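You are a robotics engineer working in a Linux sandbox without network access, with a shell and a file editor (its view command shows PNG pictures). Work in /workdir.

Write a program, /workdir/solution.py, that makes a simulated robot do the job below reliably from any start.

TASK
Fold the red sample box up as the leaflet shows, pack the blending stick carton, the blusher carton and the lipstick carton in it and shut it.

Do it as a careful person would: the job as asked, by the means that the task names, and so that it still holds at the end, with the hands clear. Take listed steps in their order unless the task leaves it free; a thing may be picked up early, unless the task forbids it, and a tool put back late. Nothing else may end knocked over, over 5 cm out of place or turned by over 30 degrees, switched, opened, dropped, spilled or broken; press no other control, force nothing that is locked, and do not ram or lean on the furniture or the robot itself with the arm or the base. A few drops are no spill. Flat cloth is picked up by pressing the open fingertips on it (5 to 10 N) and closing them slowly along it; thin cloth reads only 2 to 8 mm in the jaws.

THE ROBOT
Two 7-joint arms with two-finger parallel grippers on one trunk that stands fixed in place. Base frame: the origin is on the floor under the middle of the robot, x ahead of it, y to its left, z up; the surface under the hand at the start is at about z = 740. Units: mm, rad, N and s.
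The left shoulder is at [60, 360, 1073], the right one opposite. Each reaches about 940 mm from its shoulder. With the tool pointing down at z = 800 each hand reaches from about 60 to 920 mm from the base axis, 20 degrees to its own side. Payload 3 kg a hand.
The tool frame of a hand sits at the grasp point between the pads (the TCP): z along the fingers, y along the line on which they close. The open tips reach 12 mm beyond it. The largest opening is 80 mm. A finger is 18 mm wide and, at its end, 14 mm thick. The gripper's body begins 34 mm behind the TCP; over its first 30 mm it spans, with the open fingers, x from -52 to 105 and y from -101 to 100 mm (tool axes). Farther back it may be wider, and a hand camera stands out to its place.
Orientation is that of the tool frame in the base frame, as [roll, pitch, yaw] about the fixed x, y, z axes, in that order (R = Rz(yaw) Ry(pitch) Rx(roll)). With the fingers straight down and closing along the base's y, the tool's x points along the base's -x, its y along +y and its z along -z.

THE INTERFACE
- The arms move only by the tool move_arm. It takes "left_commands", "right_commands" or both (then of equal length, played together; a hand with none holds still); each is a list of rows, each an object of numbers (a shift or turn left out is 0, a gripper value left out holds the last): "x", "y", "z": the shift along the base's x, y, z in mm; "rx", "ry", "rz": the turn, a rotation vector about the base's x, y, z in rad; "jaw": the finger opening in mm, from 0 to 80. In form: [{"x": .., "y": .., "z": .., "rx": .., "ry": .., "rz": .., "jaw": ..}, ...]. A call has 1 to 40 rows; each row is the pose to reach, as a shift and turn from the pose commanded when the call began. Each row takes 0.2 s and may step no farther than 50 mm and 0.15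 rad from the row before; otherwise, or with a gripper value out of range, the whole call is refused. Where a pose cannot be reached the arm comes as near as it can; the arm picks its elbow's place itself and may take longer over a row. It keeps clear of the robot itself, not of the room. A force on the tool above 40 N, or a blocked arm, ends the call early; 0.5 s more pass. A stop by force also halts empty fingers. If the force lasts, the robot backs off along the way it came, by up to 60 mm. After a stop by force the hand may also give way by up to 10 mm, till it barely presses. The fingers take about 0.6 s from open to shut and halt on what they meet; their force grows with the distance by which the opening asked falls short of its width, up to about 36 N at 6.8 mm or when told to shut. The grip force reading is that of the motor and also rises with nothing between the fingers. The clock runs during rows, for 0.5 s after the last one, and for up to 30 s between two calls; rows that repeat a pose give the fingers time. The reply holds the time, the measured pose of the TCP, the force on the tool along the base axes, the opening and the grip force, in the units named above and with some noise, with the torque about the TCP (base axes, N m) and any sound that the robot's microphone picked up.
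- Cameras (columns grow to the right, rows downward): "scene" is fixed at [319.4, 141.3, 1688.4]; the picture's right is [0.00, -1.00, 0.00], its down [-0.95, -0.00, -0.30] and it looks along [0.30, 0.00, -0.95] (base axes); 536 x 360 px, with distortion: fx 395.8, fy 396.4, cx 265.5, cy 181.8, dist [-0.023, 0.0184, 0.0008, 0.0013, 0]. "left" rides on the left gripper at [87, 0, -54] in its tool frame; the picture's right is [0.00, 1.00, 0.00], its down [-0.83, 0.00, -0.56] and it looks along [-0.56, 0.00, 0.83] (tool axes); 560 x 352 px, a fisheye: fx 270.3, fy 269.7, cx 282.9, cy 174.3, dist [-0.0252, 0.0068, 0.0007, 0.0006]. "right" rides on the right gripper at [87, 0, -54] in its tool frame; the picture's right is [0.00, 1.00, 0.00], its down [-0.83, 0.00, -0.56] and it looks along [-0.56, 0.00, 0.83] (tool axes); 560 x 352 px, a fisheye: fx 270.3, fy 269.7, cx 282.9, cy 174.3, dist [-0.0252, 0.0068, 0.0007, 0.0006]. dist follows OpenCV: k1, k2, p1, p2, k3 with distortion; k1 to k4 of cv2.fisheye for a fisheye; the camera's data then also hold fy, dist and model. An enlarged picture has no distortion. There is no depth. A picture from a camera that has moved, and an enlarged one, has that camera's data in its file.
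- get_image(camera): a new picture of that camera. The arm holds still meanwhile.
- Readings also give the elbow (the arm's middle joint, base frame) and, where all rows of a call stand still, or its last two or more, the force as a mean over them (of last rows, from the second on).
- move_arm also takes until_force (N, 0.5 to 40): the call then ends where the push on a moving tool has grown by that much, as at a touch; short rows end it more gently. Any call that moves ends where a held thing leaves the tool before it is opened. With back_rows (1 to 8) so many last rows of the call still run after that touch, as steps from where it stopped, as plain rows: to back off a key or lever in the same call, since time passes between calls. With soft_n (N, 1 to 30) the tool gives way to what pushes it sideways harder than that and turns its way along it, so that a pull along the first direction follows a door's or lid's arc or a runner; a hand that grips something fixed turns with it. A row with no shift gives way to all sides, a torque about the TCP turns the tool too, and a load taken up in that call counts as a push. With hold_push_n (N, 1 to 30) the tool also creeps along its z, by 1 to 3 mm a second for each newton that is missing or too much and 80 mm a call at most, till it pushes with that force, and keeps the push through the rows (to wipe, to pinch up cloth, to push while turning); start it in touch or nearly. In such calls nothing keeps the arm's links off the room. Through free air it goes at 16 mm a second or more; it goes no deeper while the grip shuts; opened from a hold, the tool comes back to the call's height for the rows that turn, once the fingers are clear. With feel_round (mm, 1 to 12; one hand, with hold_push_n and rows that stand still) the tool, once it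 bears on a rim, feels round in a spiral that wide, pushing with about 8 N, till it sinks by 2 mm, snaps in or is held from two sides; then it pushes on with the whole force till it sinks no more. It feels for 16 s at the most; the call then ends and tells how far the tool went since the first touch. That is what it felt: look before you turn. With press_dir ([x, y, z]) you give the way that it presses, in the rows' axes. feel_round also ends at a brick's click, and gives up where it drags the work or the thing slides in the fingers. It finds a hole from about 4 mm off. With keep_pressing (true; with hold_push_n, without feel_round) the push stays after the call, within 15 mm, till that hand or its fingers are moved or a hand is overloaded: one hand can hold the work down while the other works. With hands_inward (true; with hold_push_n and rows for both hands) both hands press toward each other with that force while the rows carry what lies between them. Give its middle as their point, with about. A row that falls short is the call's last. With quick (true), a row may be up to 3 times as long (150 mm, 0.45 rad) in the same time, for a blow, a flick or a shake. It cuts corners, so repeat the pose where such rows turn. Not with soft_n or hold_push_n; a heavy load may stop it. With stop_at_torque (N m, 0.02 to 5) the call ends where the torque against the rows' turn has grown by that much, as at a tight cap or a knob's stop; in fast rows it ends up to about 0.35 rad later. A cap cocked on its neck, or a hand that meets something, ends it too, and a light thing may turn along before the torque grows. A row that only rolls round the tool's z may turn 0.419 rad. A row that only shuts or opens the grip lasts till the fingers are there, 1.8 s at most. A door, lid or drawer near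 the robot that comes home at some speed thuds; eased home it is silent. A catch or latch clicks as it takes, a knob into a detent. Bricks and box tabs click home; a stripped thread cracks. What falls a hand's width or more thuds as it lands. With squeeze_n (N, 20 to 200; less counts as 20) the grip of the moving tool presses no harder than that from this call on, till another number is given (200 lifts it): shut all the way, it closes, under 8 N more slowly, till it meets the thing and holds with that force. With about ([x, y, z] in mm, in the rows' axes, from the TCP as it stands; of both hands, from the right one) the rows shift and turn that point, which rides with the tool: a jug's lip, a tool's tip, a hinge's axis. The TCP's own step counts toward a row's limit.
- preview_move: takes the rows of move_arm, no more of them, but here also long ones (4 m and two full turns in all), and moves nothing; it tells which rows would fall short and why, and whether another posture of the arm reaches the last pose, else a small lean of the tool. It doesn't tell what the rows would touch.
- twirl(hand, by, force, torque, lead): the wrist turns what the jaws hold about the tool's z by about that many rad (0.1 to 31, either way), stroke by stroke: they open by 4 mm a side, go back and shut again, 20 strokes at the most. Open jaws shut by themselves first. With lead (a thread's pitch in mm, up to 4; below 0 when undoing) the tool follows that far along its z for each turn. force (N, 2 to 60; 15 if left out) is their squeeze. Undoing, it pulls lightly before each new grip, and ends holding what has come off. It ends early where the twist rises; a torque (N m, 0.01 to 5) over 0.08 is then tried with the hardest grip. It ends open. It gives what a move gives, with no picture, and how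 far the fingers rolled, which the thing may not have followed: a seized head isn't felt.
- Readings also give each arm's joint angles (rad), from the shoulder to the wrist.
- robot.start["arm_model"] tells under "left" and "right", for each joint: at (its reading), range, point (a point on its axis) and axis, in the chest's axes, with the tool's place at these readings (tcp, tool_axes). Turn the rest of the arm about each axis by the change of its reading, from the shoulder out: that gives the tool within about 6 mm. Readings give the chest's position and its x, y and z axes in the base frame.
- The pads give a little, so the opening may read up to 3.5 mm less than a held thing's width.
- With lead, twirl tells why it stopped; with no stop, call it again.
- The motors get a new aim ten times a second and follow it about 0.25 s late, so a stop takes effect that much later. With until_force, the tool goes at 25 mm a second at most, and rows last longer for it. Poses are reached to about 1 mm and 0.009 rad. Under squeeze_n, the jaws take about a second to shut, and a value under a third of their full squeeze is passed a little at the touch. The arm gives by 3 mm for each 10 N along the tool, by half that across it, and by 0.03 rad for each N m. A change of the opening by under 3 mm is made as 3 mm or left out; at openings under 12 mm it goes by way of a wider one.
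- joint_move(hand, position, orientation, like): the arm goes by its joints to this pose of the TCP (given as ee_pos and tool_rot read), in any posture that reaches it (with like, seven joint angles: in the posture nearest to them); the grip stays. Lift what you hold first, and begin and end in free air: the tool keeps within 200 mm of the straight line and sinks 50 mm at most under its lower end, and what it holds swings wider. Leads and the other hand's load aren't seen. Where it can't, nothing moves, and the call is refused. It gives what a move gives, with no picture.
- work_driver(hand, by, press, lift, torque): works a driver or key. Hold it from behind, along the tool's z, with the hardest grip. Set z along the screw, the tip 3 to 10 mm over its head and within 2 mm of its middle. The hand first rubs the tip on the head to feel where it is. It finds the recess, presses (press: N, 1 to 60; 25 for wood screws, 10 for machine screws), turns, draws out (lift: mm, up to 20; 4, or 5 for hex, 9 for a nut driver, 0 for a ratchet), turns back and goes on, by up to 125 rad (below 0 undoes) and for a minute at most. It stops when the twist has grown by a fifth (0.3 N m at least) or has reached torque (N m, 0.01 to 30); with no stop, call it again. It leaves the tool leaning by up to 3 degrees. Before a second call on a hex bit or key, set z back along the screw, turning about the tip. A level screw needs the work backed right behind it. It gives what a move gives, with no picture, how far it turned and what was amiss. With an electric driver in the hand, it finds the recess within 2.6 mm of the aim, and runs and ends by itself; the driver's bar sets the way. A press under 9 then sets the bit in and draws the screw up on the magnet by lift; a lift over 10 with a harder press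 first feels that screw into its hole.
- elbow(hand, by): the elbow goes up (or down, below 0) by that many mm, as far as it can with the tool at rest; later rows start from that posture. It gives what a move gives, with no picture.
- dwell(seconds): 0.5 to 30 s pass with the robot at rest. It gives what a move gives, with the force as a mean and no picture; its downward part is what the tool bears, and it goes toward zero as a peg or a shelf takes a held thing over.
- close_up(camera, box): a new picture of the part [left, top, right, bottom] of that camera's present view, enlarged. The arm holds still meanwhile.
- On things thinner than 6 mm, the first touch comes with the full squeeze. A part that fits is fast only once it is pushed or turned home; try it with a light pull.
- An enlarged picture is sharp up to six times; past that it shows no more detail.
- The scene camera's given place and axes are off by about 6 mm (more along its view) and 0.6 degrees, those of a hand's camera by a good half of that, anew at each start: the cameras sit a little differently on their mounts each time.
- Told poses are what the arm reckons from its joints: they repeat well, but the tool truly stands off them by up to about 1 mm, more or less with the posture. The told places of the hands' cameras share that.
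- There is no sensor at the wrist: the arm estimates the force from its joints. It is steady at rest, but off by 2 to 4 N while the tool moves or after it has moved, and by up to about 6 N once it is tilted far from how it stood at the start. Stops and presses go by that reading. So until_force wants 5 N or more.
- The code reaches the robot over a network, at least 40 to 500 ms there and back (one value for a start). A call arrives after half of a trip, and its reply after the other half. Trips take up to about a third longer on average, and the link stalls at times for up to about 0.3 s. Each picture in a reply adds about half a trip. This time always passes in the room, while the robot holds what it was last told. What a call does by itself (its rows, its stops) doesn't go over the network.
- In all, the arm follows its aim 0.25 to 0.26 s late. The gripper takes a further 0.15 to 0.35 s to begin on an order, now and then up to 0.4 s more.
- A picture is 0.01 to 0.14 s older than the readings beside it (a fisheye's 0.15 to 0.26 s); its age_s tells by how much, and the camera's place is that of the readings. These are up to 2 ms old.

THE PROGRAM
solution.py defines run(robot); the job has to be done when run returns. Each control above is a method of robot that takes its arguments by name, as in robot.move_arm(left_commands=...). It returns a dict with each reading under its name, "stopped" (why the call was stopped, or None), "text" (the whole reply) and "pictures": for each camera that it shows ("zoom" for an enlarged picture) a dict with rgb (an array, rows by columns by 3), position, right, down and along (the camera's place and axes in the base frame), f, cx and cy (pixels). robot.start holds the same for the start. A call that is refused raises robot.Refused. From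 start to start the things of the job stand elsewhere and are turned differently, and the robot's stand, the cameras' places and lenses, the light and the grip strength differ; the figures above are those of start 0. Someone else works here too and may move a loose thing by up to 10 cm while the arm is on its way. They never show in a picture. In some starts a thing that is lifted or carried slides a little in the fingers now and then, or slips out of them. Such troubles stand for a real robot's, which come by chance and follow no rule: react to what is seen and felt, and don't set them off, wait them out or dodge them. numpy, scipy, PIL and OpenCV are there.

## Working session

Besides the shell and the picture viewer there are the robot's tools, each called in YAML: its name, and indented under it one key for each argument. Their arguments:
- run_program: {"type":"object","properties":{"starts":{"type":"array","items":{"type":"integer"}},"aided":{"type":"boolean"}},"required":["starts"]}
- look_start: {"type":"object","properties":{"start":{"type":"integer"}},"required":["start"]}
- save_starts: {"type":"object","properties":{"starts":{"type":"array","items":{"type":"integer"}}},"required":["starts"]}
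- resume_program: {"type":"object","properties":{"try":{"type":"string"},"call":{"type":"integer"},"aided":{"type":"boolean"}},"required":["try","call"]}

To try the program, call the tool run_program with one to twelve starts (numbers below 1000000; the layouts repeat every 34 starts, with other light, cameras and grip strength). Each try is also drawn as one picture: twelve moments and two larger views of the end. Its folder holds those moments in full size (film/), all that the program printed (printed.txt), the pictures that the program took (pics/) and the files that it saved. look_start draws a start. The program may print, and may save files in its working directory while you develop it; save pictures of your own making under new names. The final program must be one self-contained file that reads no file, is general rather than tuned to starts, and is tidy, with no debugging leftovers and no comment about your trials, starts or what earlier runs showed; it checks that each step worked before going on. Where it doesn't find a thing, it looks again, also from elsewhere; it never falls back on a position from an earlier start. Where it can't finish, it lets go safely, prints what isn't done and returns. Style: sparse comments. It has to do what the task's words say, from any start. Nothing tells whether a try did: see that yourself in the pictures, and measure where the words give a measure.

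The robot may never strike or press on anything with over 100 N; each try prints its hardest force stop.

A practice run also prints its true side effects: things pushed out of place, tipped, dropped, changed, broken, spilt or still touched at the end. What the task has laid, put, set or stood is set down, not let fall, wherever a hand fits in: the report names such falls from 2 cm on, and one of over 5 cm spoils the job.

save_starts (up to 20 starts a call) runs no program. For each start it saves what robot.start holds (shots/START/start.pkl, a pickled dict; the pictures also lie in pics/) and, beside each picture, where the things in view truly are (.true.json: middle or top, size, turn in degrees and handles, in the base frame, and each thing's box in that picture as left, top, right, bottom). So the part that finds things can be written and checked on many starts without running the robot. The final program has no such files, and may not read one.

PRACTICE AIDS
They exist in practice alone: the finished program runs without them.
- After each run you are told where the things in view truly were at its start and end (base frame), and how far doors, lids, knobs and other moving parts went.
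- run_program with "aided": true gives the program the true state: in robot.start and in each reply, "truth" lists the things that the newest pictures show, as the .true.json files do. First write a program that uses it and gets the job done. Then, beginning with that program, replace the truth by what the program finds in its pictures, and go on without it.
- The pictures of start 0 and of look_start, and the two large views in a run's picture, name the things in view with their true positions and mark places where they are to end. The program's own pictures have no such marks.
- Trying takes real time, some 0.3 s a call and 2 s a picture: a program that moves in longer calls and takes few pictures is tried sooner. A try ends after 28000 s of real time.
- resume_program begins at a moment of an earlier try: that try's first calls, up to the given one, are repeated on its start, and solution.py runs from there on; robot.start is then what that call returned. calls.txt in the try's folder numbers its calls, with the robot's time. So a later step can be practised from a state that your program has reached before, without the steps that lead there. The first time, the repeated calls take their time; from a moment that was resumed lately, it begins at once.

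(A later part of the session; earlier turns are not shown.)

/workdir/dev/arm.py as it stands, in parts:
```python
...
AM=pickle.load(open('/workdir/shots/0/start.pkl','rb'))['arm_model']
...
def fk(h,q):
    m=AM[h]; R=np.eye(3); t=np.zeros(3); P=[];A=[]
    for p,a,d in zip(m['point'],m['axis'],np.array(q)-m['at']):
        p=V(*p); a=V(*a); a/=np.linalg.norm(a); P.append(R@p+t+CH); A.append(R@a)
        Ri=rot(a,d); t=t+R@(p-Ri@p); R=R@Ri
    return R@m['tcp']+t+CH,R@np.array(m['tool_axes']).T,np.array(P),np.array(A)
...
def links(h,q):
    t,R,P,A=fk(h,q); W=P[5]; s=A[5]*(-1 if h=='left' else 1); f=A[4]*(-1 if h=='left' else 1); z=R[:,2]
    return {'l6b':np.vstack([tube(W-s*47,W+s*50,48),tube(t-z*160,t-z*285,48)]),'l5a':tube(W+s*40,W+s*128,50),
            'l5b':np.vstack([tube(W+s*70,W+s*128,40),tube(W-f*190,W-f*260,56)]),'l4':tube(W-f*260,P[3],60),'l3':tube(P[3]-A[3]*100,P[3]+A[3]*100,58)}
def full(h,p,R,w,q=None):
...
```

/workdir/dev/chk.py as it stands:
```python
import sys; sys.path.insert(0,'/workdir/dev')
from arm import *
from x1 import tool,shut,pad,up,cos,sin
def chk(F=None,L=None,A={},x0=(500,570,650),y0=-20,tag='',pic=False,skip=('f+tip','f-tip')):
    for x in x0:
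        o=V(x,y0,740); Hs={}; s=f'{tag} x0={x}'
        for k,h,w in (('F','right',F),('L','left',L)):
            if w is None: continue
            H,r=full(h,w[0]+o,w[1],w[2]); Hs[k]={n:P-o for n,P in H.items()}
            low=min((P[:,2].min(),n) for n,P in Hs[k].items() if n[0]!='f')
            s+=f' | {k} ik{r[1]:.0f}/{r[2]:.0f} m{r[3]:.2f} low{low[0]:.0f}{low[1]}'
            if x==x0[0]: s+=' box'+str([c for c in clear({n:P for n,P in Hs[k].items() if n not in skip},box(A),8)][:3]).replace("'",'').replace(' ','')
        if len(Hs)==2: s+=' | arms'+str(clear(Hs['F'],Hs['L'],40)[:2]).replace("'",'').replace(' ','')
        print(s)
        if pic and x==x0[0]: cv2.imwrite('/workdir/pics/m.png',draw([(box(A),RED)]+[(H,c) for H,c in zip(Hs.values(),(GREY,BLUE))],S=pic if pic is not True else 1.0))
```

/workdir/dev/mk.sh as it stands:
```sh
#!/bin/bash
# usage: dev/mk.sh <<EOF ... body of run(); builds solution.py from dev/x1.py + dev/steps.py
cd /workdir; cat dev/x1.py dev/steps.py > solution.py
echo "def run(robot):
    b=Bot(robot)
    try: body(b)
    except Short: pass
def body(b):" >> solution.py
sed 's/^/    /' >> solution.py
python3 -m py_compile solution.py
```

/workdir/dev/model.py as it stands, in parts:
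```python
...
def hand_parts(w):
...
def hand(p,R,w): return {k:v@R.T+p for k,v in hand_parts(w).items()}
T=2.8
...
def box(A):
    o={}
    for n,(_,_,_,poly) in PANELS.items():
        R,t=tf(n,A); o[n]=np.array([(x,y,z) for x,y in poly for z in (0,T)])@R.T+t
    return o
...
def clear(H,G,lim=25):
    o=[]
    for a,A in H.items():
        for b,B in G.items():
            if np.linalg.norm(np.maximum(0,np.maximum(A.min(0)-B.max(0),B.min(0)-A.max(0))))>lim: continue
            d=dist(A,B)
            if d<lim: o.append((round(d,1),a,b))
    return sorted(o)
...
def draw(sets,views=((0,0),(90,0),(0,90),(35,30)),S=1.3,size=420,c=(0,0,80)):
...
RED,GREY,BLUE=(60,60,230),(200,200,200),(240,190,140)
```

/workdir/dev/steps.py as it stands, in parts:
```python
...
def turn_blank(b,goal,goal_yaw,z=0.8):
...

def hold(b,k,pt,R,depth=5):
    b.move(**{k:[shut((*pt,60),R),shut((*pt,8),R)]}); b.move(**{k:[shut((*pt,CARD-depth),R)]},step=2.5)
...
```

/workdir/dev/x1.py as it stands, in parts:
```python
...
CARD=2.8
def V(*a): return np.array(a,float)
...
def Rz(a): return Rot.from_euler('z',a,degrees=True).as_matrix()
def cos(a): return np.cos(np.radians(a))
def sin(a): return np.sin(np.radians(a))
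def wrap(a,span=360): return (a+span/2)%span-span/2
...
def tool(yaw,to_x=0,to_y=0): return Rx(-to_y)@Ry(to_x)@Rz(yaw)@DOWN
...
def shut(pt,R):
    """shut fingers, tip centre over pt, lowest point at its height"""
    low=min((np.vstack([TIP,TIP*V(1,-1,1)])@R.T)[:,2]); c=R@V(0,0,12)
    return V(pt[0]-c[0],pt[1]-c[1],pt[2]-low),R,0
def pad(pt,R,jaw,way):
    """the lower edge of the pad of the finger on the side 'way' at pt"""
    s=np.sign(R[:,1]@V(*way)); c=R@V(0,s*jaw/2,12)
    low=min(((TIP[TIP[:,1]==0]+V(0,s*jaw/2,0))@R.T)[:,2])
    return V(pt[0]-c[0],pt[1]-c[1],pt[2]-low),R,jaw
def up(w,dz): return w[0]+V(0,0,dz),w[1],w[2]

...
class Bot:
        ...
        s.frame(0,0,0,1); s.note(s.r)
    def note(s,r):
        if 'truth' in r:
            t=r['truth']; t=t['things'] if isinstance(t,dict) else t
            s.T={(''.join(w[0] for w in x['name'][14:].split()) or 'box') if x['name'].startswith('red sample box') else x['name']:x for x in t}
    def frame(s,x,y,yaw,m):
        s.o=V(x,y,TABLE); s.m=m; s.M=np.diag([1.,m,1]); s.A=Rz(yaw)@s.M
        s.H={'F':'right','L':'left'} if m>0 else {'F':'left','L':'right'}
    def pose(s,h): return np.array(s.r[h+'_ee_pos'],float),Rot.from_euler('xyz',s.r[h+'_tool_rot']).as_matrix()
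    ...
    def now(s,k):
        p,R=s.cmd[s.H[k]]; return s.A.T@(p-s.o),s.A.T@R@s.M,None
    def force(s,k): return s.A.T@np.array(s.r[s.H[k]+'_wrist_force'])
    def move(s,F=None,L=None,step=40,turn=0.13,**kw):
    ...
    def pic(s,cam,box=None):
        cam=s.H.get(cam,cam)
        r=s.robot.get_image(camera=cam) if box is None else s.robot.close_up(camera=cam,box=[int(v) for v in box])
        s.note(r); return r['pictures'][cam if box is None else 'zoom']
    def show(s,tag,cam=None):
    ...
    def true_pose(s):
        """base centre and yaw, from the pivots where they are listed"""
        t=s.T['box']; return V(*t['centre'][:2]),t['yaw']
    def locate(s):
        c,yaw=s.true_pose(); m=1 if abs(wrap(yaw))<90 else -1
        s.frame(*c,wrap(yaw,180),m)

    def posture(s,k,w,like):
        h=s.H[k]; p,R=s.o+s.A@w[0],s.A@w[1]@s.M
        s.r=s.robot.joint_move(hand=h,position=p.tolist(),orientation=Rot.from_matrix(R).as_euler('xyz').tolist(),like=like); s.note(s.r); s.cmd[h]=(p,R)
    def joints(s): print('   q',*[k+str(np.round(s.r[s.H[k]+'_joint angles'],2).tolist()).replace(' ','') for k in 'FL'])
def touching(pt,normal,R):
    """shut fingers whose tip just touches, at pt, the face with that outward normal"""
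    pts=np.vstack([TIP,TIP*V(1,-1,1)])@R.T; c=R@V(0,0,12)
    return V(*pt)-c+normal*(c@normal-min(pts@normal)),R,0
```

View /workdir/pics/m.png

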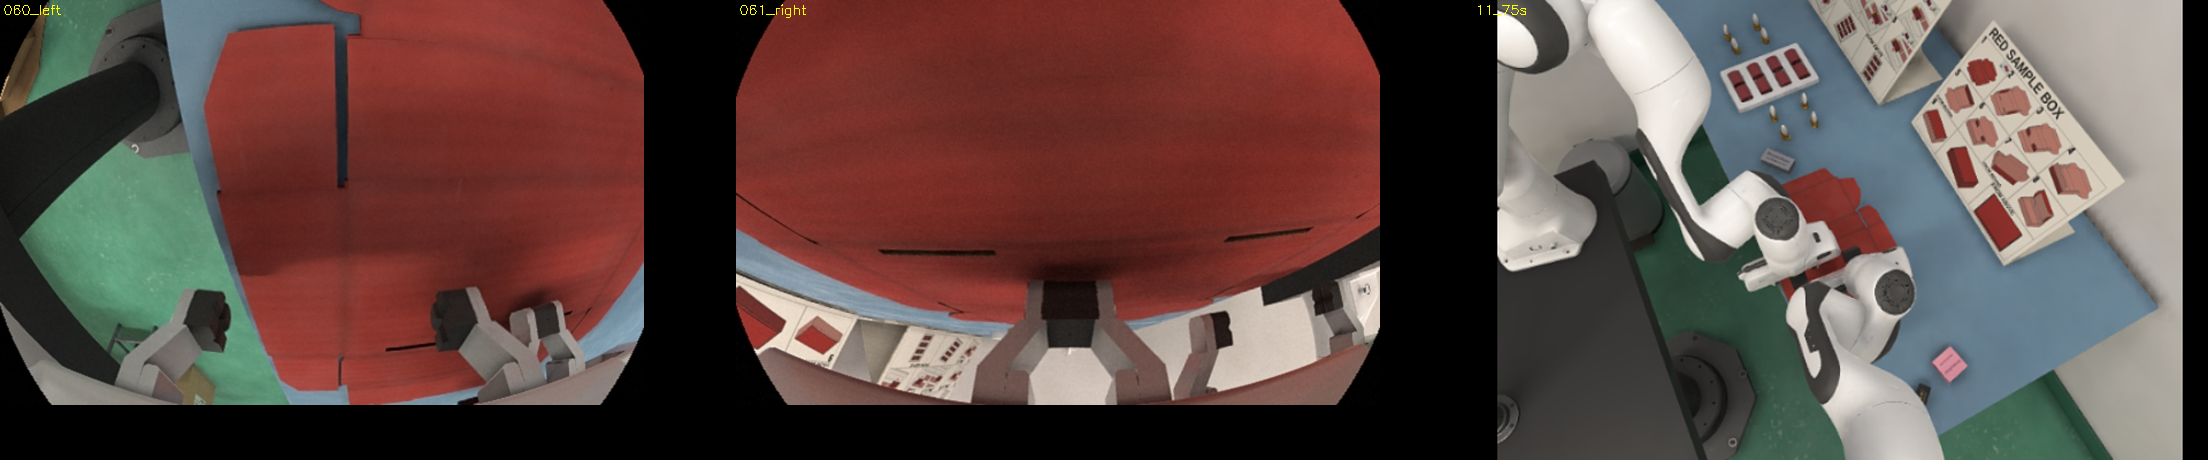

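```bash
cd /workdir; python3 - <<'EOF'
s=open('dev/x1.py').read()
s=s.replace("""    def note(s,r):
""","""    def note(s,r):
        s.n=getattr(s,'n',-1)+1
        if 'left_joint angles' in r:
            import json
            open('log.jsonl','a').write(json.dumps({'n':s.n,'tag':getattr(s,'tag',''),**{k:np.array(v).tolist() for k,v in r.items() if k.startswith(('left_','right_','clock'))},'truth':r.get('truth')})+'\\n')
""")
open('dev/x1.py','w').write(s)
EOF
cat > dev/arms_log.py <<'EOF'
import sys,json,glob; sys.path.insert(0,'/workdir/dev')
from arm import *
def hulls(h,r):
    q=r[h+'_joint angles']; p=V(*r[h+'_ee_pos']); R=Rot.from_euler('xyz',r[h+'_tool_rot']).as_matrix(); w=r[h+'_gripper_width']
    H=hand(p,R,w); del H['l6']
    if h=='left': H['knob']=(hand_parts(w)['knob']*V(1,-1,1))@R.T+p
    H.update(links(h,q)); return H
if __name__=='__main__':
    d=sys.argv[1] if len(sys.argv)>1 else sorted(glob.glob('/workdir/runs/*'))[-1]
    lim=float(sys.argv[2]) if len(sys.argv)>2 else 20
    last=None
    for l in open(glob.glob(d+'/**/log.jsonl',recursive=True)[0]):
        r=json.loads(l)
        if r['left_ee_pos']+r['right_ee_pos']==last: continue
        last=r['left_ee_pos']+r['right_ee_pos']
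        c=clear(hulls('right',r),hulls('left',r),lim)
        if c: print(r['n'],r['clock'],c[:3])
EOF
cat > /tmp/a.py <<'EOF'
from chk import *
o=V(575,-17,740)
for s in (-1,1):
  for qF,qL in (([-0.36,1.0,0.78,2.02,-0.75,0.29,-0.72],[-0.28,0.67,0.88,2.26,-0.9,0.43,-0.32]),):
    F=shut((-10*s,-20,2.8),tool(90,0,-28)); L=pad((s*134,15,0),tool(-90,2.3*s,0),76,(s,0,0))
    HF,rF=full('right',F[0]+o,F[1],0,qF); HL,rL=full('left',L[0]+o,L[1],76,qL)
    print(rF[0].round(2),rL[0].round(2),clear(HF,HL,30)[:4])
EOF
cd dev;  python3 -c "exec(open('/tmp/a.py').read())"; cat ../runs/020_start30/pics/060_left.json | head -c 600
```

```text
[-0.26  0.92  0.7   2.06 -0.27  0.21 -1.13] [ 0.37  0.63  0.29  2.16 -0.53  0.39 -0.47] [(0.0, 'l5a', 'l6b'), (0.0, 'l5b', 'l6b'), (17.3, 'body', 'l7'), (18.2, 'body', 'body')]
[-0.3   0.91  0.72  2.12 -0.37  0.18 -1.04] [ 0.39  0.97  0.18  1.42 -0.18  0.8  -0.95] [(5.1, 'l6b', 'l5a'), (13.0, 'l6b', 'l5b'), (13.5, 'l7', 'l5a'), (17.3, 'body', 'l7')]
{"position": [481.5, 87.4, 826.2], "right": [0.9979, -0.0617, 0.0202], "down": [-0.0627, -0.8336, 0.5487], "along": [-0.017, -0.5489, -0.8357], "f": 270.3, "cx": 282.9, "cy": 174.3, "fy": 269.7, "dist": [-0.0252, 0.0068, 0.0007, 0.0006], "model": "fisheye", "age_s": 0.195}
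```

```bash
cd /workdir/dev; cat > chk.py <<'EOF'
import sys; sys.path.insert(0,'/workdir/dev')
from arm import *
from x1 import tool,shut,pad,up,cos,sin,touching
LO,HI=np.array(AM['left']['range']).T
def near(h,p,R,like,q=None):
    q=np.array(like if q is None else q,float)
    for i in range(45):
        t,Rt,P,A=fk(h,q); e=np.r_[(p-t)/300,Rot.from_matrix(R@Rt.T).as_rotvec()]
        J=np.vstack([np.cross(A,t-P).T/300,A.T]); Ji=J.T@np.linalg.inv(J@J.T+1e-5*np.eye(6))
        dq=Ji@e+((np.eye(7)-Ji@J)@(np.array(like)-q)*0.4 if i<38 else 0); dq*=min(1,0.3/max(1e-9,np.abs(dq).max())); q=np.clip(q+dq,LO,HI)
    return q,np.linalg.norm(e[:3])*300+np.degrees(np.linalg.norm(e[3:])),np.minimum(q-LO,HI-q).min()
def hulls(h,p,R,w,q):
    H=hand(p,R,w); del H['l6']
    if h=='left': H['knob']=(hand_parts(w)['knob']*V(1,-1,1))@R.T+p
    H.update(links(h,q)); return H
OUT=[-0.45,1.0,0.85,2.0,-1.0,0.4,-0.55]
OUT2=[-0.7,1.25,1.1,2.0,-1.4,0.7,-0.35]
def chk(F=None,L=None,A={},x0=(480,550,620),y0=-20,tag='',pic=False,skip=('f+tip','f-tip'),lF=OUT,lL=OUT,q=False):
    s=tag+' '
    for x in x0:
        o=V(x,y0,740); Hs={}; s+=f'|{x}:'
        for k,h,w,like in (('F','right',F,lF),('L','left',L,lL)):
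            if w is None: continue
            r=near(h,w[0]+o,w[1],like); Hs[k]={n:P-o for n,P in hulls(h,w[0]+o,w[1],w[2],r[0]).items()}
            s+=f" {k}{'!!' if r[1]>1 else ''}m{r[2]:.1f}"
            if q: s+=str(r[0].round(2).tolist()).replace(' ','')
        if len(Hs)==2: s+=' '+str(clear(Hs['F'],Hs['L'],50)[:1]).replace("'",'').replace(' ','')
    for k in Hs:
        low=min((P[:,2].min(),n) for n,P in Hs[k].items() if n[0]!='f')
        s+=f' |{k} low{low[0]:.0f}{low[1]}'+str([c for c in clear({n:P for n,P in Hs[k].items() if n not in skip and not (n[0]=="f" and not A)},box(A),8)][:3]).replace("'",'').replace(' ','')
    print(s)
    if pic: cv2.imwrite('/workdir/pics/m.png',draw([(box(A),RED)]+[(H,c) for H,c in zip(Hs.values(),(GREY,BLUE))],S=pic if pic is not True else 1.0))
EOF
cat > /tmp/a.py <<'EOF'
from chk import *
for like in (OUT,OUT2):
  for hx,ly in ((0,0),(20,0),(20,10)):
    for s in (1,-1):
        chk(L=pad((s*130,20,0),tool(-90,2.7*s,ly),56,(s,0,0)),F=shut((-35*s,-20,2.8),tool(90,-hx*s,-25)),tag=f'{s} {hx} {ly}',lF=like,lL=like)
        chk(L=pad((s*70,20,27),tool(-90,2.7*s,ly),56,(s,0,0)),F=shut((-35*s,-20,2.8),tool(90,-hx*s,-25)),tag=f'  over',lF=like,lL=like)
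EOF
python3 -c "exec(open('/tmp/a.py').read())" | sed 's/|F low.*//'
```

```text
1 0 0 |480: Fm0.6 Lm0.7 [(20.7,body,body)]|550: Fm0.7 Lm0.6 [(20.7,body,body)]|620: Fm0.6 Lm0.4 [(20.7,body,body)] 
  over |480: Fm0.6 Lm0.8 [(19.2,l7,body)]|550: Fm0.7 Lm0.7 [(19.2,l7,body)]|620: Fm0.6 Lm0.6 [(19.2,l7,body)] 
-1 0 0 |480: Fm0.7 Lm0.7 [(20.7,body,body)]|550: Fm0.6 Lm0.9 [(20.7,body,body)]|620: Fm0.5 Lm0.8 [(20.7,body,body)] 
  over |480: Fm0.7 Lm0.8 [(19.2,l7,body)]|550: Fm0.6 Lm0.9 [(19.2,l7,body)]|620: Fm0.5 Lm0.8 [(19.2,l7,body)] 
1 20 0 |480: F!!m0.0 Lm0.7 [(25.9,body,body)]|550: Fm0.5 Lm0.6 [(25.9,body,body)]|620: Fm0.6 Lm0.4 [(25.9,body,body)] 
  over |480: F!!m0.0 Lm0.8 [(23.8,l7,body)]|550: Fm0.5 Lm0.7 [(23.8,l7,body)]|620: Fm0.6 Lm0.6 [(23.8,l7,body)] 
-1 20 0 |480: Fm0.5 Lm0.7 [(25.9,body,body)]|550: Fm0.5 Lm0.9 [(25.9,body,body)]|620: Fm0.4 Lm0.8 [(25.9,body,body)] 
  over |480: Fm0.5 Lm0.8 [(23.8,l7,body)]|550: Fm0.5 Lm0.9 [(23.8,l7,body)]|620: Fm0.4 Lm0.8 [(16.8,l5a,l6b)] 
1 20 10 |480: F!!m0.0 Lm0.7 [(38.4,body,body)]|550: Fm0.5 Lm0.6 [(38.4,body,body)]|620: Fm0.6 Lm0.4 [(38.4,body,body)] 
  over |480: F!!m0.0 Lm0.8 [(35.7,body,body)]|550: Fm0.5 Lm0.7 [(35.7,body,body)]|620: Fm0.6 Lm0.6 [(35.7,body,body)] 
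-1 20 10 |480: Fm0.5 Lm0.7 [(38.4,body,body)]|550: Fm0.5 Lm0.8 [(38.4,body,body)]|620: Fm0.4 Lm0.8 [(38.4,body,body)] 
  over |480: Fm0.5 Lm0.8 [(35.7,body,body)]|550: Fm0.5 Lm0.9 [(35.7,body,body)]|620: Fm0.4 Lm0.8 [(35.7,body,body)] 
1 0 0 |480: Fm0.5 Lm0.5 [(20.7,body,body)]|550: Fm0.4 Lm0.4 [(20.7,body,body)]|620: Fm0.3 Lm0.3 [(20.7,body,body)] 
  over |480: Fm0.5 Lm0.6 [(19.2,l7,body)]|550: Fm0.4 Lm0.5 [(19.2,l7,body)]|620: Fm0.3 Lm0.4 [(19.2,l7,body)] 
-1 0 0 |480: Fm0.4 Lm0.6 [(20.7,body,body)]|550: Fm0.3 Lm0.6 [(20.7,body,body)]|620: Fm0.3 Lm0.6 [(20.7,body,body)] 
  over |480: Fm0.4 Lm0.7 [(19.2,l7,body)]|550: Fm0.3 Lm0.6 [(19.2,l7,body)]|620: Fm0.3 Lm0.5 [(19.2,l7,body)] 
1 20 0 |480: Fm0.3 Lm0.5 [(25.9,body,body)]|550: Fm0.3 Lm0.4 [(25.9,body,body)]|620: Fm0.3 Lm0.3 [(25.9,body,body)] 
  over |480: Fm0.3 Lm0.6 [(23.8,l7,body)]|550: Fm0.3 Lm0.5 [(23.8,l7,body)]|620: Fm0.3 Lm0.4 [(23.8,l7,body)] 
-1 20 0 |480: Fm0.3 Lm0.6 [(25.9,body,body)]|550: Fm0.2 Lm0.6 [(25.9,body,body)]|620: Fm0.1 Lm0.6 [(25.9,body,body)] 
  over |480: Fm0.3 Lm0.7 [(23.8,l7,body)]|550: Fm0.2 Lm0.6 [(23.8,l7,body)]|620: Fm0.1 Lm0.5 [(23.8,l7,body)] 
1 20 10 |480: Fm0.3 Lm0.4 [(38.4,body,body)]|550: Fm0.3 Lm0.3 [(38.4,body,body)]|620: Fm0.3 Lm0.2 [(38.4,body,body)] 
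  over |480: Fm0.3 Lm0.5 [(35.7,body,body)]|550: Fm0.3 Lm0.4 [(35.7,body,body)]|620: Fm0.3 Lm0.4 [(35.7,body,body)] 
-1 20 10 |480: Fm0.3 Lm0.6 [(38.4,body,body)]|550: Fm0.2 Lm0.6 [(38.4,body,body)]|620: Fm0.1 Lm0.5 [(38.4,body,body)] 
  over |480: Fm0.3 Lm0.6 [(35.7,body,body)]|550: Fm0.2 Lm0.6 [(35.7,body,body)]|620: Fm0.1 Lm0.5 [(35.7,body,body)] 
```

```bash
cd /workdir; dev/mk.sh <<'EOF'
b.pic('scene'); b.locate()
Rh=tool(90,0,-25)
b.move(F=[shut((0,-130,80),Rh)],L=[shut((0,130,80),tool(-90))])
for s,push in ((-1,6),(1,4)):
    b.locate()
    R=tool(-90,2.7*s,0); way=(s,0,0); n='rs' if s>0 else 'ls'
    def at(x,z): return pad((s*x,20,z),R,60,way)
    b.posture('F',shut((-35*s,-25,30),Rh),OUT); b.move(F=[shut((-35*s,-25,8),Rh)]); b.move(F=[shut((-35*s,-25,-4),Rh)],step=2.5)
    b.move(L=[pad((s*141,120,70),R,60,way)]); b.posture('L',at(141,40),OUT); b.move(L=[at(141,6)]); b.pic('L'); b.locate(); b.joints()
    def rep(t):
        p,Rm=b.pose('left'); q=b.A.T@(p+Rm@V(0,np.sign(R[:,1]@V(*way))*30,12)-b.o); a=b.T[n]['now']
        print(t,'pad %.1f %.1f'%(q[0]*s,q[2]),'edge %.1f %.1f'%(91.5+43.2*cos(a)+1.4*sin(a),1.4+43.2*sin(a)-1.4*cos(a)),a,b.force('L').round(),'t%.1f'%np.degrees((b.A.T@Rm)[0,2]*-s))
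    b.move(L=[at(141,-0.5)],step=2); rep('z-.5')
    b.move(L=[at(134.7-push,-0.5)],step=2); rep('push')
    r=43.2-push
    for a in (3,6,10,15,20,25,32,40,55):
        b.move(L=[at(91.5+r*cos(a),41*sin(a))],step=2); rep(a)
    b.move(L=[at(140,35),at(140,70)],step=15); rep('rest'); b.joints()
    b.move(L=[pad((s*141,120,70),R,60,way)],F=[up(b.now('F'),30)],step=15)
EOF
```

```text
(no output)
```

resume_program:
  try: "017_start30"
  call: 27
  aided: true

```text
start 30: the program ran to its end; ended at 105 s after 42 calls; force stops 0; side effects: none; picture: runs/021_start30/film.png
truly, at the start (base frame, mm): red sample box middle [597.0, -58.0, 741.0], turned -93.0 degrees; blending stick carton middle [604.0, 255.0, 750.0], turned -19.0 degrees; red sample box inside top [599.0, -58.0, 743.0], turned -93.0 degrees; blusher carton middle [673.0, -306.0, 749.0], turned -168.0 degrees; lipstick carton middle [579.0, -345.0, 751.0], turned 42.0 degrees; red sample box left front ear middle [523.0, 59.0, 741.0], turned to -0.0 degrees (shut 90.0, open 0.0); red sample box left side middle [603.0, 55.0, 741.0], turned to 0.0 degrees (shut 90.0, open 0.0); gold applicator head middle [607.0, 344.0, 762.0], turned -78.0 degrees; red sample box right front ear middle [511.0, -167.0, 741.0], turned to -0.0 degrees (shut 90.0, open 0.0); red sample box left back ear middle [680.0, 51.0, 741.0], turned to 0.0 degrees (shut 90.0, open 0.0); red sample box right side middle [592.0, -171.0, 741.0], turned to 0.0 degrees (shut 90.0, open 0.0); gold applicator head middle [688.0, 347.0, 762.0], turned -96.0 degrees; gold applicator head middle [605.0, 408.0, 762.0], turned -91.0 degrees; red sample box front wall middle [519.0, -54.0, 741.0], turned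 to -0.0 degrees (shut 90.0, open 0.0); red sample box wall top middle [494.0, -53.0, 741.0], turned to -0.0 degrees (shut 90.0, open 0.0); red sample box left lid wing middle [756.0, 36.0, 741.0], turned to 0.0 degrees (shut 90.0, open 0.0)
truly, at the end (base frame, mm): red sample box middle [573.0, -19.0, 741.0], turned -2.0 degrees; blending stick carton middle [560.0, 279.0, 750.0], turned -52.0 degrees; red sample box inside top [573.0, -17.0, 743.0], turned -2.0 degrees; blusher carton middle [673.0, -306.0, 749.0], turned -168.0 degrees; lipstick carton middle [579.0, -345.0, 751.0], turned 42.0 degrees; red sample box front wall middle [571.0, -97.0, 742.0], turned to 0.0 degrees (shut 90.0, open 0.0); red sample box left side middle [461.0, -16.0, 749.0], turned to 20.1 degrees (shut 90.0, open 0.0); red sample box right back ear middle [688.0, 55.0, 744.0], turned to 0.2 degrees (shut 90.0, open 0.0); red sample box right lid wing middle [680.0, 132.0, 742.0], turned to 0.4 degrees (shut 90.0, open 0.0); red sample box wall top middle [570.0, -122.0, 742.0], turned to -0.1 degrees (shut 90.0, open 0.0); red sample box left front ear middle [459.0, -96.0, 749.0], turned to 0.0 degrees (shut 90.0, open 0.0); red sample box inner wall middle [570.0, -147.0, 742.0], turned to 0.1 degrees (shut 90.0, open 0.0); red sample box back wall middle [575.0, 59.0, 742.0], turned to 0.0 degrees (shut 90.0, open 0.0); red sample box left back ear middle [464.0, 61.0, 749.0], turned to 0.1 degrees (shut 90.0, open 0.0); red sample box right side middle [686.0, -22.0, 744.0], turned to 7.3 degrees (shut 90.0, open 0.0); red sample box lid middle [577.0, 132.0, 742.0], turned to 0.0 degrees (shut 90.0, open 0.0)
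truly, parts that move: red sample box left front ear turns from 90 (shut) to 0 (open) degrees: -0 at the start, -0 to 0.1 on the way, 0 at the end; red sample box left side turns from 90 (shut) to 0 (open) degrees: 0 at the start, 0 to 49.3 on the way, 20.1 at the end; red sample box right front ear turns from 90 (shut) to 0 (open) degrees: -0 at the start, -0 to 0.1 on the way, 0 at the end; red sample box left back ear turns from 90 (shut) to 0 (open) degrees: 0 at the start, 0 to 0.1 on the way, 0.1 at the end; red sample box right side turns from 90 (shut) to 0 (open) degrees: 0 at the start, 0 to 21.7 on the way, 7.3 at the end; red sample box front wall turns from 90 (shut) to 0 (open) degrees: -0 at the start, -0 to -0 on the way, 0 at the end; red sample box wall top turns from 90 (shut) to 0 (open) degrees: -0 at the start, -0.1 to -0 on the way, -0.1 at the end; red sample box left lid wing turns from 90 (shut) to 0 (open) degrees: 0 at the start, 0 to 0.1 on the way, 0.1 at the end
   q F[-0.45,1.11,0.87,1.93,-0.88,0.41,-0.7] L[-0.04,0.74,0.7,2.16,-1.02,0.56,-0.15]
z-.5 pad 140.1 0.4 edge 134.7 0.0 0.0 [-1.  1.  1.] t2.8
push pad 131.3 0.6 edge 134.7 0.1 0.1 [-8.  3.  4.] t2.4
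3 pad 130.6 1.1 edge 134.7 0.5 0.7 [-8.  3. -0.] t2.4
6 pad 130.5 3.1 edge 134.7 2.4 3.2 [-7.  2. -0.] t2.4
10 pad 130.2 5.5 edge 134.6 4.9 6.5 [-6.  2. -1.] t2.4
15 pad 129.8 9.1 edge 134.1 8.6 11.4 [-6.  1. -0.] t2.4
20 pad 128.4 11.9 edge 133.6 11.3 15.1 [-7.  3. -3.] t2.4
25 pad 127.3 16.3 edge 132.3 15.6 21.0 [-5.  2. -2.] t2.4
32 pad 125.2 20.5 edge 130.5 20.1 27.5 [-8.  1. -0.] t2.3
40 pad 122.3 25.7 edge 127.5 25.3 35.5 [-7.  2.  2.] t2.3
55 pad 115.0 33.6 edge 120.7 33.2 49.3 [-8.  4.  4.] t2.1
rest pad 139.0 69.3 edge 132.5 14.9 20.1 [ 0. -1. -0.] t2.7
   q F[-0.45,1.11,0.86,1.93,-0.88,0.4,-0.7] L[-0.16,0.61,0.85,2.22,-0.87,0.63,-0.26]
   q F[-0.5,1.04,0.86,2.13,-1.1,0.3,-0.44] L[0.21,1.06,0.42,1.32,-0.45,0.9,-0.87]
z-.5 pad 140.8 1.3 edge 134.7 0.2 0.2 [-0. -1.  2.] t2.6
push pad 132.3 1.3 edge 134.7 0.1 0.1 [ 6.  0. -0.] t2.4
3 pad 132.1 2.1 edge 134.7 1.1 1.5 [ 7. -0. -1.] t2.6
6 pad 131.8 3.8 edge 134.7 2.9 3.9 [ 7.  0. -1.] t2.6
10 pad 131.4 6.5 edge 134.5 5.7 7.5 [ 8.  1. -1.] t2.6
15 pad 130.8 10.1 edge 134.0 9.2 12.3 [ 7.  1. -2.] t2.6
20 pad 129.9 13.6 edge 133.2 12.8 17.1 [ 9.  3. -1.] t2.6
25 pad 128.5 17.0 edge 132.2 16.1 21.7 [ 6.  1. -1.] t2.6
32 pad 123.9 21.7 edge 134.5 5.5 7.3 [ 1.  0. -0.] t2.7
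40 pad 121.4 26.9 edge 134.5 5.5 7.3 [ 0. -0. -0.] t2.7
55 pad 113.7 34.0 edge 134.5 5.5 7.3 [1. 0. 1.] t2.7
rest pad 139.7 70.5 edge 134.5 5.5 7.3 [ 1.  1. -1.] t2.7
   q F[-0.5,1.04,0.86,2.13,-1.1,0.3,-0.44] L[0.19,0.93,0.45,1.37,-0.41,0.97,-0.88]
```

```bash
cd /workdir; python3 dev/arms_log.py $(ls -d runs/* | tail -1) 15
```

```text
(no output)
```

```bash
cd /workdir
python3 - <<'EOF'
s=open('dev/steps.py').read()
s=s[:s.index('def hold(')]
s+='''OUT=[-0.55,1.1,0.95,2.0,-1.15,0.5,-0.5]
def hold(b,k,pt,R,depth=6.5,like=OUT):
    b.posture(k,shut((*pt,55),R),like); b.move(**{k:[shut((*pt,8),R)]},step=25); b.move(**{k:[shut((*pt,CARD-depth),R)]},step=2.5)
def corner(r,a): return r*cos(a)+1.4*sin(a),1.4+r*sin(a)-1.4*cos(a)
def prise(b,k,at,r,push=3.5,to=28):
    """lifts a flat panel's edge by the pad's friction, so that it stays a little off the table"""
    b.move(**{k:[at(r+6,6)]},step=25)
    b.move(**{k:[at(r+6,-.7),at(r-push,-.7),at(r-push,0)]+[at(corner(r,a)[0]-push*cos(a),corner(r,a)[1]+.5) for a in np.linspace(4,to,6)]},step=2); b.show('prised')
    b.move(**{k:[at(r+7,corner(r,to)[1]),at(r+7,5)]},step=8); b.show('set')
def fold_over(b,k,at,r,peak,push=5,below=6):
    grip=r-10
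    way=[at(r+6,0),at(r-push,0)]+[at(corner(r,a)[0]-push*cos(a),corner(r,a)[1]-below) for a in np.linspace(12,60,7)]
    b.move(**{k:way},step=2.5); b.show('60')
    b.move(**{k:[at(grip*cos(a)+1.4*sin(a),1.4+grip*sin(a)-1.4*cos(a)) for a in np.arange(peak,85,-10)[::-1]]},step=4); b.show('peak')
    b.move(**{k:[at(8,grip+3),at(r-10,r-3),at(r-10,r+30)]},step=15); b.show('rest')
def side_up(b,s,peak=132):
    hold(b,'F',(-35*s,-25),tool(90,0,-25))
    R=tool(-90,2.2*s,0)
    def at(d,z): return pad((s*(91.5+d),20,z),R,80,(s,0,0))
    b.move(L=[pad((s*141,100,70),R,80,(s,0,0))]); b.posture('L',at(49,55),OUT); b.pic('L'); b.locate()
    prise(b,'L',at,43.2); fold_over(b,'L',at,43.2,peak)
    b.move(L=[pad((s*120,110,80),R,80,(s,0,0))],F=[up(b.now('F'),60)],step=15)
def ear_in(b,k,s,f,side,R,peak=172):
    """s: which side; f: -1 front, 1 back"""
    u=V(s*cos(side),0,sin(side)); n=V(-s*sin(side),0,cos(side)); y=V(0,f,0)
    def at(e,r=36):
        d=y*cos(e)+n*sin(e); m=y*sin(e)-n*cos(e)
        return touching(V(s*91.5,f*53.2,1.4)+18*u+r*d+1.4*m,m,R)
    w=at(0); w=(w[0]+V(s*20,0,0),R,0)
    b.posture(k,up(w,55),OUT); b.move(**{k:[w]},step=25); b.pic(k)
    b.move(**{k:[at(e) for e in np.linspace(0,90,7)]},step=6); b.show('ear 90')
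    b.move(**{k:[at(e) for e in np.linspace(100,peak,7)]},step=5); b.show('ear peak',k)
    b.move(**{k:[at(e) for e in np.linspace(peak,60,6)]+[up(at(60),55)]},step=15); b.show('ear rest')
'''
open('dev/steps.py','w').write(s)
EOF
dev/mk.sh <<'EOF'
b.pic('scene'); b.locate()
b.move(F=[shut((0,-130,80),tool(90,0,-25))],L=[shut((0,130,80),tool(-90))])
side_up(b,1); side_up(b,-1)
b.move(F=[shut((0,-130,90),tool(90,0,-10))],L=[shut((0,110,90),tool(-90,0,20))])
b.locate(); hold(b,'L',(0,35),tool(-90,0,20),3.5)
for s in (1,-1):
    b.move(F=[shut((s*130,-100,90),tool(90,0,-10))]); ear_in(b,'F',s,-1,68,tool(90,0,-10))
b.pic('scene')
EOF
```

```text
(no output)
```

resume_program:
  try: "017_start30"
  call: 27
  aided: true

```text
start 30: the program ran to its end; ended at 102 s after 26 calls; force stops 1, the hardest at 40 N; side effects: sample box is still touched; picture: runs/022_start30/film.png
truly, at the start (base frame, mm): red sample box middle [597.0, -58.0, 741.0], turned -93.0 degrees; blending stick carton middle [604.0, 255.0, 750.0], turned -19.0 degrees; red sample box inside top [599.0, -58.0, 743.0], turned -93.0 degrees; blusher carton middle [673.0, -306.0, 749.0], turned -168.0 degrees; lipstick carton middle [579.0, -345.0, 751.0], turned 42.0 degrees; red sample box left front ear middle [523.0, 59.0, 741.0], turned to -0.0 degrees (shut 90.0, open 0.0); red sample box left side middle [603.0, 55.0, 741.0], turned to 0.0 degrees (shut 90.0, open 0.0); gold applicator head middle [607.0, 344.0, 762.0], turned -78.0 degrees; red sample box right front ear middle [511.0, -167.0, 741.0], turned to -0.0 degrees (shut 90.0, open 0.0); red sample box left back ear middle [680.0, 51.0, 741.0], turned to 0.0 degrees (shut 90.0, open 0.0); red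 sample box right side middle [592.0, -171.0, 741.0], turned to 0.0 degrees (shut 90.0, open 0.0); gold applicator head middle [688.0, 347.0, 762.0], turned -96.0 degrees; gold applicator head middle [605.0, 408.0, 762.0], turned -91.0 degrees; red sample box front wall middle [519.0, -54.0, 741.0], turned to -0.0 degrees (shut 90.0, open 0.0); red sample box wall top middle [494.0, -53.0, 741.0], turned to -0.0 degrees (shut 90.0, open 0.0); red sample box left lid wing middle [756.0, 36.0, 741.0], turned to 0.0 degrees (shut 90.0, open 0.0)
truly, at the end (base frame, mm): red sample box middle [576.0, -19.0, 741.0], turned -1.0 degrees; blending stick carton middle [560.0, 279.0, 750.0], turned -52.0 degrees; red sample box inside top [576.0, -17.0, 743.0], turned -1.0 degrees; blusher carton middle [673.0, -306.0, 749.0], turned -168.0 degrees; lipstick carton middle [579.0, -345.0, 751.0], turned 42.0 degrees; red sample box left side middle [462.0, -17.0, 742.0], turned to 0.9 degrees (shut 90.0, open 0.0); red sample box front wall middle [575.0, -97.0, 742.0], turned to 0.1 degrees (shut 90.0, open 0.0); red sample box left back ear middle [464.0, 60.0, 742.0], turned to 0.1 degrees (shut 90.0, open 0.0); red sample box right side middle [677.0, -20.0, 761.0], turned to 63.9 degrees (shut 90.0, open 0.0); red sample box wall top middle [574.0, -122.0, 742.0], turned to -0.1 degrees (shut 90.0, open 0.0); red sample box right front ear middle [675.0, -101.0, 761.0], turned to 0.0 degrees (shut 90.0, open 0.0); red sample box left front ear middle [462.0, -98.0, 742.0], turned to 0.1 degrees (shut 90.0, open 0.0); red sample box inner wall middle [574.0, -146.0, 742.0], turned to 0.1 degrees (shut 90.0, open 0.0); red sample box back wall middle [577.0, 59.0, 741.0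], turned to 0.0 degrees (shut 90.0, open 0.0); red sample box right back ear middle [677.0, 57.0, 761.0], turned to 0.1 degrees (shut 90.0, open 0.0); red sample box left lid wing middle [475.0, 136.0, 742.0], turned to 0.1 degrees (shut 90.0, open 0.0)
truly, parts that move: red sample box left front ear turns from 90 (shut) to 0 (open) degrees: -0 at the start, -0 to 0.1 on the way, 0.1 at the end; red sample box left side turns from 90 (shut) to 0 (open) degrees: 0 at the start, 0 to 0.9 on the way, 0.9 at the end; red sample box right front ear turns from 90 (shut) to 0 (open) degrees: -0 at the start, -0 to 0.1 on the way, 0 at the end; red sample box left back ear turns from 90 (shut) to 0 (open) degrees: 0 at the start, 0 to 0.1 on the way, 0.1 at the end; red sample box right side turns from 90 (shut) to 0 (open) degrees: 0 at the start, 0 to 127.5 on the way, 63.9 at the end; red sample box front wall turns from 90 (shut) to 0 (open) degrees: -0 at the start, -0 to 0.1 on the way, 0.1 at the end; red sample box wall top turns from 90 (shut) to 0 (open) degrees: -0 at the start, -0.1 to -0 on the way, -0.1 at the end; red sample box left lid wing turns from 90 (shut) to 0 (open) degrees: 0 at the start, 0 to 0.1 on the way, 0.1 at the end
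[prised] F:e[0,0,7]F[-2,0,19] rs=2 box[-1,1,1] -1 t0
[set] F:e[0,0,7]F[-3,-1,19] L:e[-1,0,0]F[0,1,0] rs=2 box[0,1,1] -1 t0
[60] F:e[-1,1,7]F[-4,0,20] L:e[3,2,2]F[8,2,3] rs=55 box[-1,2,1] 0 t0
[peak] F:e[-1,1,7]F[-3,1,19] L:e[0,0,2]F[1,-1,3] rs=128 box[-1,2,1] 0 t0
[rest] F:e[-1,1,7]F[-3,1,19] L:e[-1,-1,0]F[1,0,0] rs=64 box[-1,2,1] 0 t0
[prised] F:e[2,0,7]F[2,-1,16] rs=64 box[2,0,1] -1 t0
[set] F:e[2,0,7]F[1,-1,17] L:e[0,0,0]F[1,1,0] rs=64 box[2,0,1] -1 t0
STOP stopped in row 13 (right hand): the force on the tool passed its limit at 40 N (the readings are from after the stop); the commanded pose is now the measured one
[stopped] F:e[2,0,8]F[2,2,0] L:e[0,0,0]F[0,0,1] rs=64 box[4,-1,1] -1 t0
```

```bash
cd /workdir; python3 dev/arms_log.py $(ls -d runs/* | tail -1) 15
```

```text
(no output)
```

```bash
cd /workdir; dev/mk.sh <<'EOF'
b.pic('scene'); b.locate()
b.move(F=[shut((0,-130,80),tool(90,0,-25))],L=[shut((0,130,80),tool(-90))])
for n,s,hx,y,r,push,z0,jaw in (('rlw',1,86.8,163,35.2,6,-2.5,60),('llw',-1,86.8,163,35.2,9,-2.5,60),('rs',1,91.5,20,43.2,9,-2.5,60),('ls',-1,91.5,20,43.2,6,-2.5,60)):
  try:
    R=tool(-90,np.degrees(2.8/jaw)*s,0)
    def at(d,z): return pad((s*(hx+d),y,z),R,jaw,(s,0,0))
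    b.move(L=[pad((s*141,y+80,80),R,jaw,(s,0,0))],F=[shut((-35*s,y-95,70),tool(90,0,-25))])
    hold(b,'F',(-35*s,y-48),tool(90,0,-25),7.5); b.posture('L',at(r+5,55),OUT); b.pic('L'); b.locate()
    def rep(t):
        p,Rm=b.pose('left'); q=b.A.T@(p+Rm@V(0,np.sign(R[0,1]*s)*jaw/2,12)-b.o); a=b.T[n]['now']
        return '%s pad %.1f %.1f edge %.1f %.1f a%.0f F%s; '%(t,q[0]*s-hx,q[2],*corner(r,a),a,b.force('L')[::2].round())
    b.move(L=[at(r+4,6)],step=25); b.move(L=[at(r+4,z0)],step=2); o=rep('down')
    b.move(L=[at(r-push,z0)],step=1); o+=rep('push')
    for A in ((0,4,8,12),(16,20,25),(30,35,40,45)):
        b.move(L=[at(corner(r,a)[0]-push*cos(a),corner(r,a)[1]) for a in A],step=2); o+=rep(A[-1])
    b.move(L=[at(r+7,35),at(r+7,70)],step=15); print(n,push,o,'rest',b.T[n]['now'])
  except Short: b.move(L=[up(b.now('L'),60)])
  b.move(F=[up(b.now('F'),60)],step=15)
EOF
```

```text
(no output)
```

resume_program:
  try: "017_start30"
  call: 27
  aided: true

```text
start 30: the program ran to its end; ended at 143 s after 58 calls; force stops 0; side effects: none; picture: runs/023_start30/film.png
truly, at the start (base frame, mm): red sample box middle [597.0, -58.0, 741.0], turned -93.0 degrees; blending stick carton middle [604.0, 255.0, 750.0], turned -19.0 degrees; red sample box inside top [599.0, -58.0, 743.0], turned -93.0 degrees; blusher carton middle [673.0, -306.0, 749.0], turned -168.0 degrees; lipstick carton middle [579.0, -345.0, 751.0], turned 42.0 degrees; red sample box left front ear middle [523.0, 59.0, 741.0], turned to -0.0 degrees (shut 90.0, open 0.0); red sample box left side middle [603.0, 55.0, 741.0], turned to 0.0 degrees (shut 90.0, open 0.0); gold applicator head middle [607.0, 344.0, 762.0], turned -78.0 degrees; red sample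 box right front ear middle [511.0, -167.0, 741.0], turned to -0.0 degrees (shut 90.0, open 0.0); red sample box left back ear middle [680.0, 51.0, 741.0], turned to 0.0 degrees (shut 90.0, open 0.0); red sample box right side middle [592.0, -171.0, 741.0], turned to 0.0 degrees (shut 90.0, open 0.0); gold applicator head middle [688.0, 347.0, 762.0], turned -96.0 degrees; gold applicator head middle [605.0, 408.0, 762.0], turned -91.0 degrees; red sample box front wall middle [519.0, -54.0, 741.0], turned to -0.0 degrees (shut 90.0, open 0.0); red sample box wall top middle [494.0, -53.0, 741.0], turned to -0.0 degrees (shut 90.0, open 0.0); red sample box left lid wing middle [756.0, 36.0, 741.0], turned to 0.0 degrees (shut 90.0, open 0.0)
truly, at the end (base frame, mm): red sample box middle [574.0, -18.0, 742.0], turned -1.0 degrees; blending stick carton middle [560.0, 279.0, 750.0], turned -52.0 degrees; red sample box inside top [574.0, -16.0, 743.0], turned -1.0 degrees; blusher carton middle [673.0, -306.0, 749.0], turned -168.0 degrees; lipstick carton middle [579.0, -345.0, 751.0], turned 42.0 degrees; red sample box left side middle [461.0, -16.0, 742.0], turned to 0.7 degrees (shut 90.0, open 0.0); red sample box front wall middle [573.0, -96.0, 742.0], turned to 0.1 degrees (shut 90.0, open 0.0); red sample box left back ear middle [463.0, 62.0, 742.0], turned to 0.1 degrees (shut 90.0, open 0.0); red sample box wall top middle [572.0, -121.0, 742.0], turned to -0.1 degrees (shut 90.0, open 0.0); red sample box right side middle [687.0, -20.0, 744.0], turned to 6.3 degrees (shut 90.0, open 0.0); red sample box right front ear middle [686.0, -100.0, 744.0], turned to 0.0 degrees (shut 90.0, open 0.0); red sample box inner wall middle [572.0, -145.0, 742.0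], turned to 0.1 degrees (shut 90.0, open 0.0); red sample box left front ear middle [460.0, -96.0, 742.0], turned to 0.0 degrees (shut 90.0, open 0.0); red sample box back wall middle [576.0, 61.0, 742.0], turned to 0.0 degrees (shut 90.0, open 0.0); red sample box right back ear middle [688.0, 58.0, 744.0], turned to 0.1 degrees (shut 90.0, open 0.0); red sample box left lid wing middle [475.0, 138.0, 743.0], turned to 4.3 degrees (shut 90.0, open 0.0)
truly, parts that move: red sample box left front ear turns from 90 (shut) to 0 (open) degrees: -0 at the start, -0 to 0.1 on the way, 0 at the end; red sample box left side turns from 90 (shut) to 0 (open) degrees: 0 at the start, 0 to 0.7 on the way, 0.7 at the end; red sample box right front ear turns from 90 (shut) to 0 (open) degrees: -0 at the start, -0 to 0.1 on the way, 0 at the end; red sample box left back ear turns from 90 (shut) to 0 (open) degrees: 0 at the start, 0 to 0.1 on the way, 0.1 at the end; red sample box right side turns from 90 (shut) to 0 (open) degrees: 0 at the start, 0 to 25.4 on the way, 6.3 at the end; red sample box front wall turns from 90 (shut) to 0 (open) degrees: -0 at the start, -0 to 0.1 on the way, 0.1 at the end; red sample box wall top turns from 90 (shut) to 0 (open) degrees: -0 at the start, -0.1 to -0 on the way, -0.1 at the end; red sample box left lid wing turns from 90 (shut) to 0 (open) degrees: 0 at the start, 0 to 20.4 on the way, 4.3 at the end
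rlw 6 down pad 39.1 1.0 edge 35.2 0.2 a0 F[-4.  6.]; push pad 33.8 1.2 edge 35.2 0.2 a0 F[11.  3.]; 12 pad 32.5 7.7 edge 34.8 7.0 a11 F[10. -2.]; 25 pad 30.1 15.8 edge 32.5 15.0 a25 F[ 9. -1.]; 45 pad 21.3 25.3 edge 35.1 4.2 a7 F[ 0. -0.];  rest 6.9
llw 9 down pad 39.6 1.0 edge 35.2 0.2 a0 F[1. 7.]; push pad 31.9 0.8 edge 35.2 0.1 a0 F[-13.  11.]; 12 pad 29.7 5.8 edge 35.1 4.9 a8 F[-7. -1.]; 25 pad 27.4 14.3 edge 33.5 12.4 a20 F[-9. -1.]; 45 pad 19.4 25.1 edge 35.2 2.6 a4 F[ 2. -0.];  rest 4.3
rs 9 down pad 47.3 1.0 edge 43.2 0.1 a0 F[-1.  5.]; push pad 40.0 1.5 edge 43.2 0.3 a0 F[11.  2.]; 12 pad 38.0 10.5 edge 42.4 9.7 a13 F[11. -1.]; 25 pad 35.5 19.5 edge 39.6 18.7 a25 F[ 9. -1.]; 45 pad 25.1 31.1 edge 43.1 4.7 a6 F[ 1. -0.];  rest 6.3
ls 6 down pad 47.9 -0.1 edge 43.2 0.0 a0 F[-0.  6.]; push pad 44.7 0.2 edge 43.2 0.1 a0 F[-17.  10.]; 12 pad 36.6 9.2 edge 43.2 0.5 a1 F[0. 0.]; 25 pad 34.4 18.9 edge 43.2 0.5 a1 F[-0. -0.]; 45 pad 27.7 31.6 edge 43.2 0.5 a1 F[ 0. -0.];  rest 0.7
```

```bash
cd /workdir; python3 dev/arms_log.py $(ls -d runs/* | tail -1) 12
```

```text
(no output)
```

```bash
cd /workdir
python3 - <<'EOF'
s=open('dev/steps.py').read()
a=s.index('OUT=[')
s='''def turn_blank(b,goal,goal_yaw,z=1.0):
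    for _ in range(7):
        b.pic('scene'); c,yaw=b.true_pose(); err=wrap(goal_yaw-yaw)
        print('blank',c,yaw)
        if abs(err)<2.5 and np.linalg.norm(c-goal)<6: return
        d=np.clip(err*1.35,-60,60); mid=c+(Rz(yaw)@V(0,20,0))[:2]; end=goal+(Rz(goal_yaw)@V(0,20,0))[:2]
        share=1 if abs(err)<=45 else 0.5
        b.frame(0,0,0,1)
        def at(t,z):
            o=mid+(end-mid)*share*t; u=(Rz(d*(t-.5))@V(0,105,0))[:2]
            return shut((*(o-u),z),tool(90,0,-10)),shut((*(o+u),z),tool(-90,0,10))
        def go(ws,**kw): b.move(F=[w[0] for w in ws],L=[w[1] for w in ws],**kw)
        go([at(0,50),at(0,8)]); go([at(0,z)],step=2.5)
        try: go([at(t,z) for t in np.linspace(0,1,7)[1:]],step=6)
        except Short: pass
        b.move(F=[up(b.now('F'),40)],L=[up(b.now('L'),40)],step=15)
'''+s[a:]
s=s.replace("def prise(b,k,at,r,push=3.5,to=28):","def prise(b,k,at,r,push=6,to=26):")
s=s.replace("""    b.move(**{k:[at(r+6,6)]},step=25)
    b.move(**{k:[at(r+6,-.7),at(r-push,-.7),at(r-push,0)]+[at(corner(r,a)[0]-push*cos(a),corner(r,a)[1]+.5) for a in np.linspace(4,to,6)]},step=2); b.show('prised')
    b.move(**{k:[at(r+7,corner(r,to)[1]),at(r+7,5)]},step=8); b.show('set')
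""","""    b.move(**{k:[at(r+4,6)]},step=25)
    b.move(**{k:[at(r+4,-2),at(r-push,-2)]+[at(corner(r,a)[0]-push*cos(a),corner(r,a)[1]) for a in np.linspace(0,to,7)]},step=1.5); b.show('prised')
    b.move(**{k:[at(r+7,corner(r,to)[1]),at(r+5,6)]},step=8); b.show('set')
""").replace("[at(r+6,0),at(r-push,0)]","[at(r+4,0),at(r-push,0)]").replace("push=5,below=6","push=6,below=5")
s=s.replace("tool(-90,2.2*s,0)","tool(-90,2.7*s,0)").replace("R,80,(s","R,60,(s").replace("peak=132","peak=137")
open('dev/steps.py','w').write(s)
EOF
dev/mk.sh <<'EOF'
turn_blank(b,V(528,-30),0); b.locate()
b.move(F=[shut((0,-130,80),tool(90,0,-25))],L=[shut((0,130,80),tool(-90))])
side_up(b,1); side_up(b,-1)
b.move(F=[shut((0,-130,90),tool(90,0,-10))],L=[shut((0,110,90),tool(-90,0,20))])
b.locate(); hold(b,'L',(0,35),tool(-90,0,20),3.5)
for s in (1,-1):
    b.move(F=[shut((s*130,-100,90),tool(90,0,-10))]); ear_in(b,'F',s,-1,68,tool(90,0,-10))
b.pic('scene')
EOF
```

```text
(no output)
```

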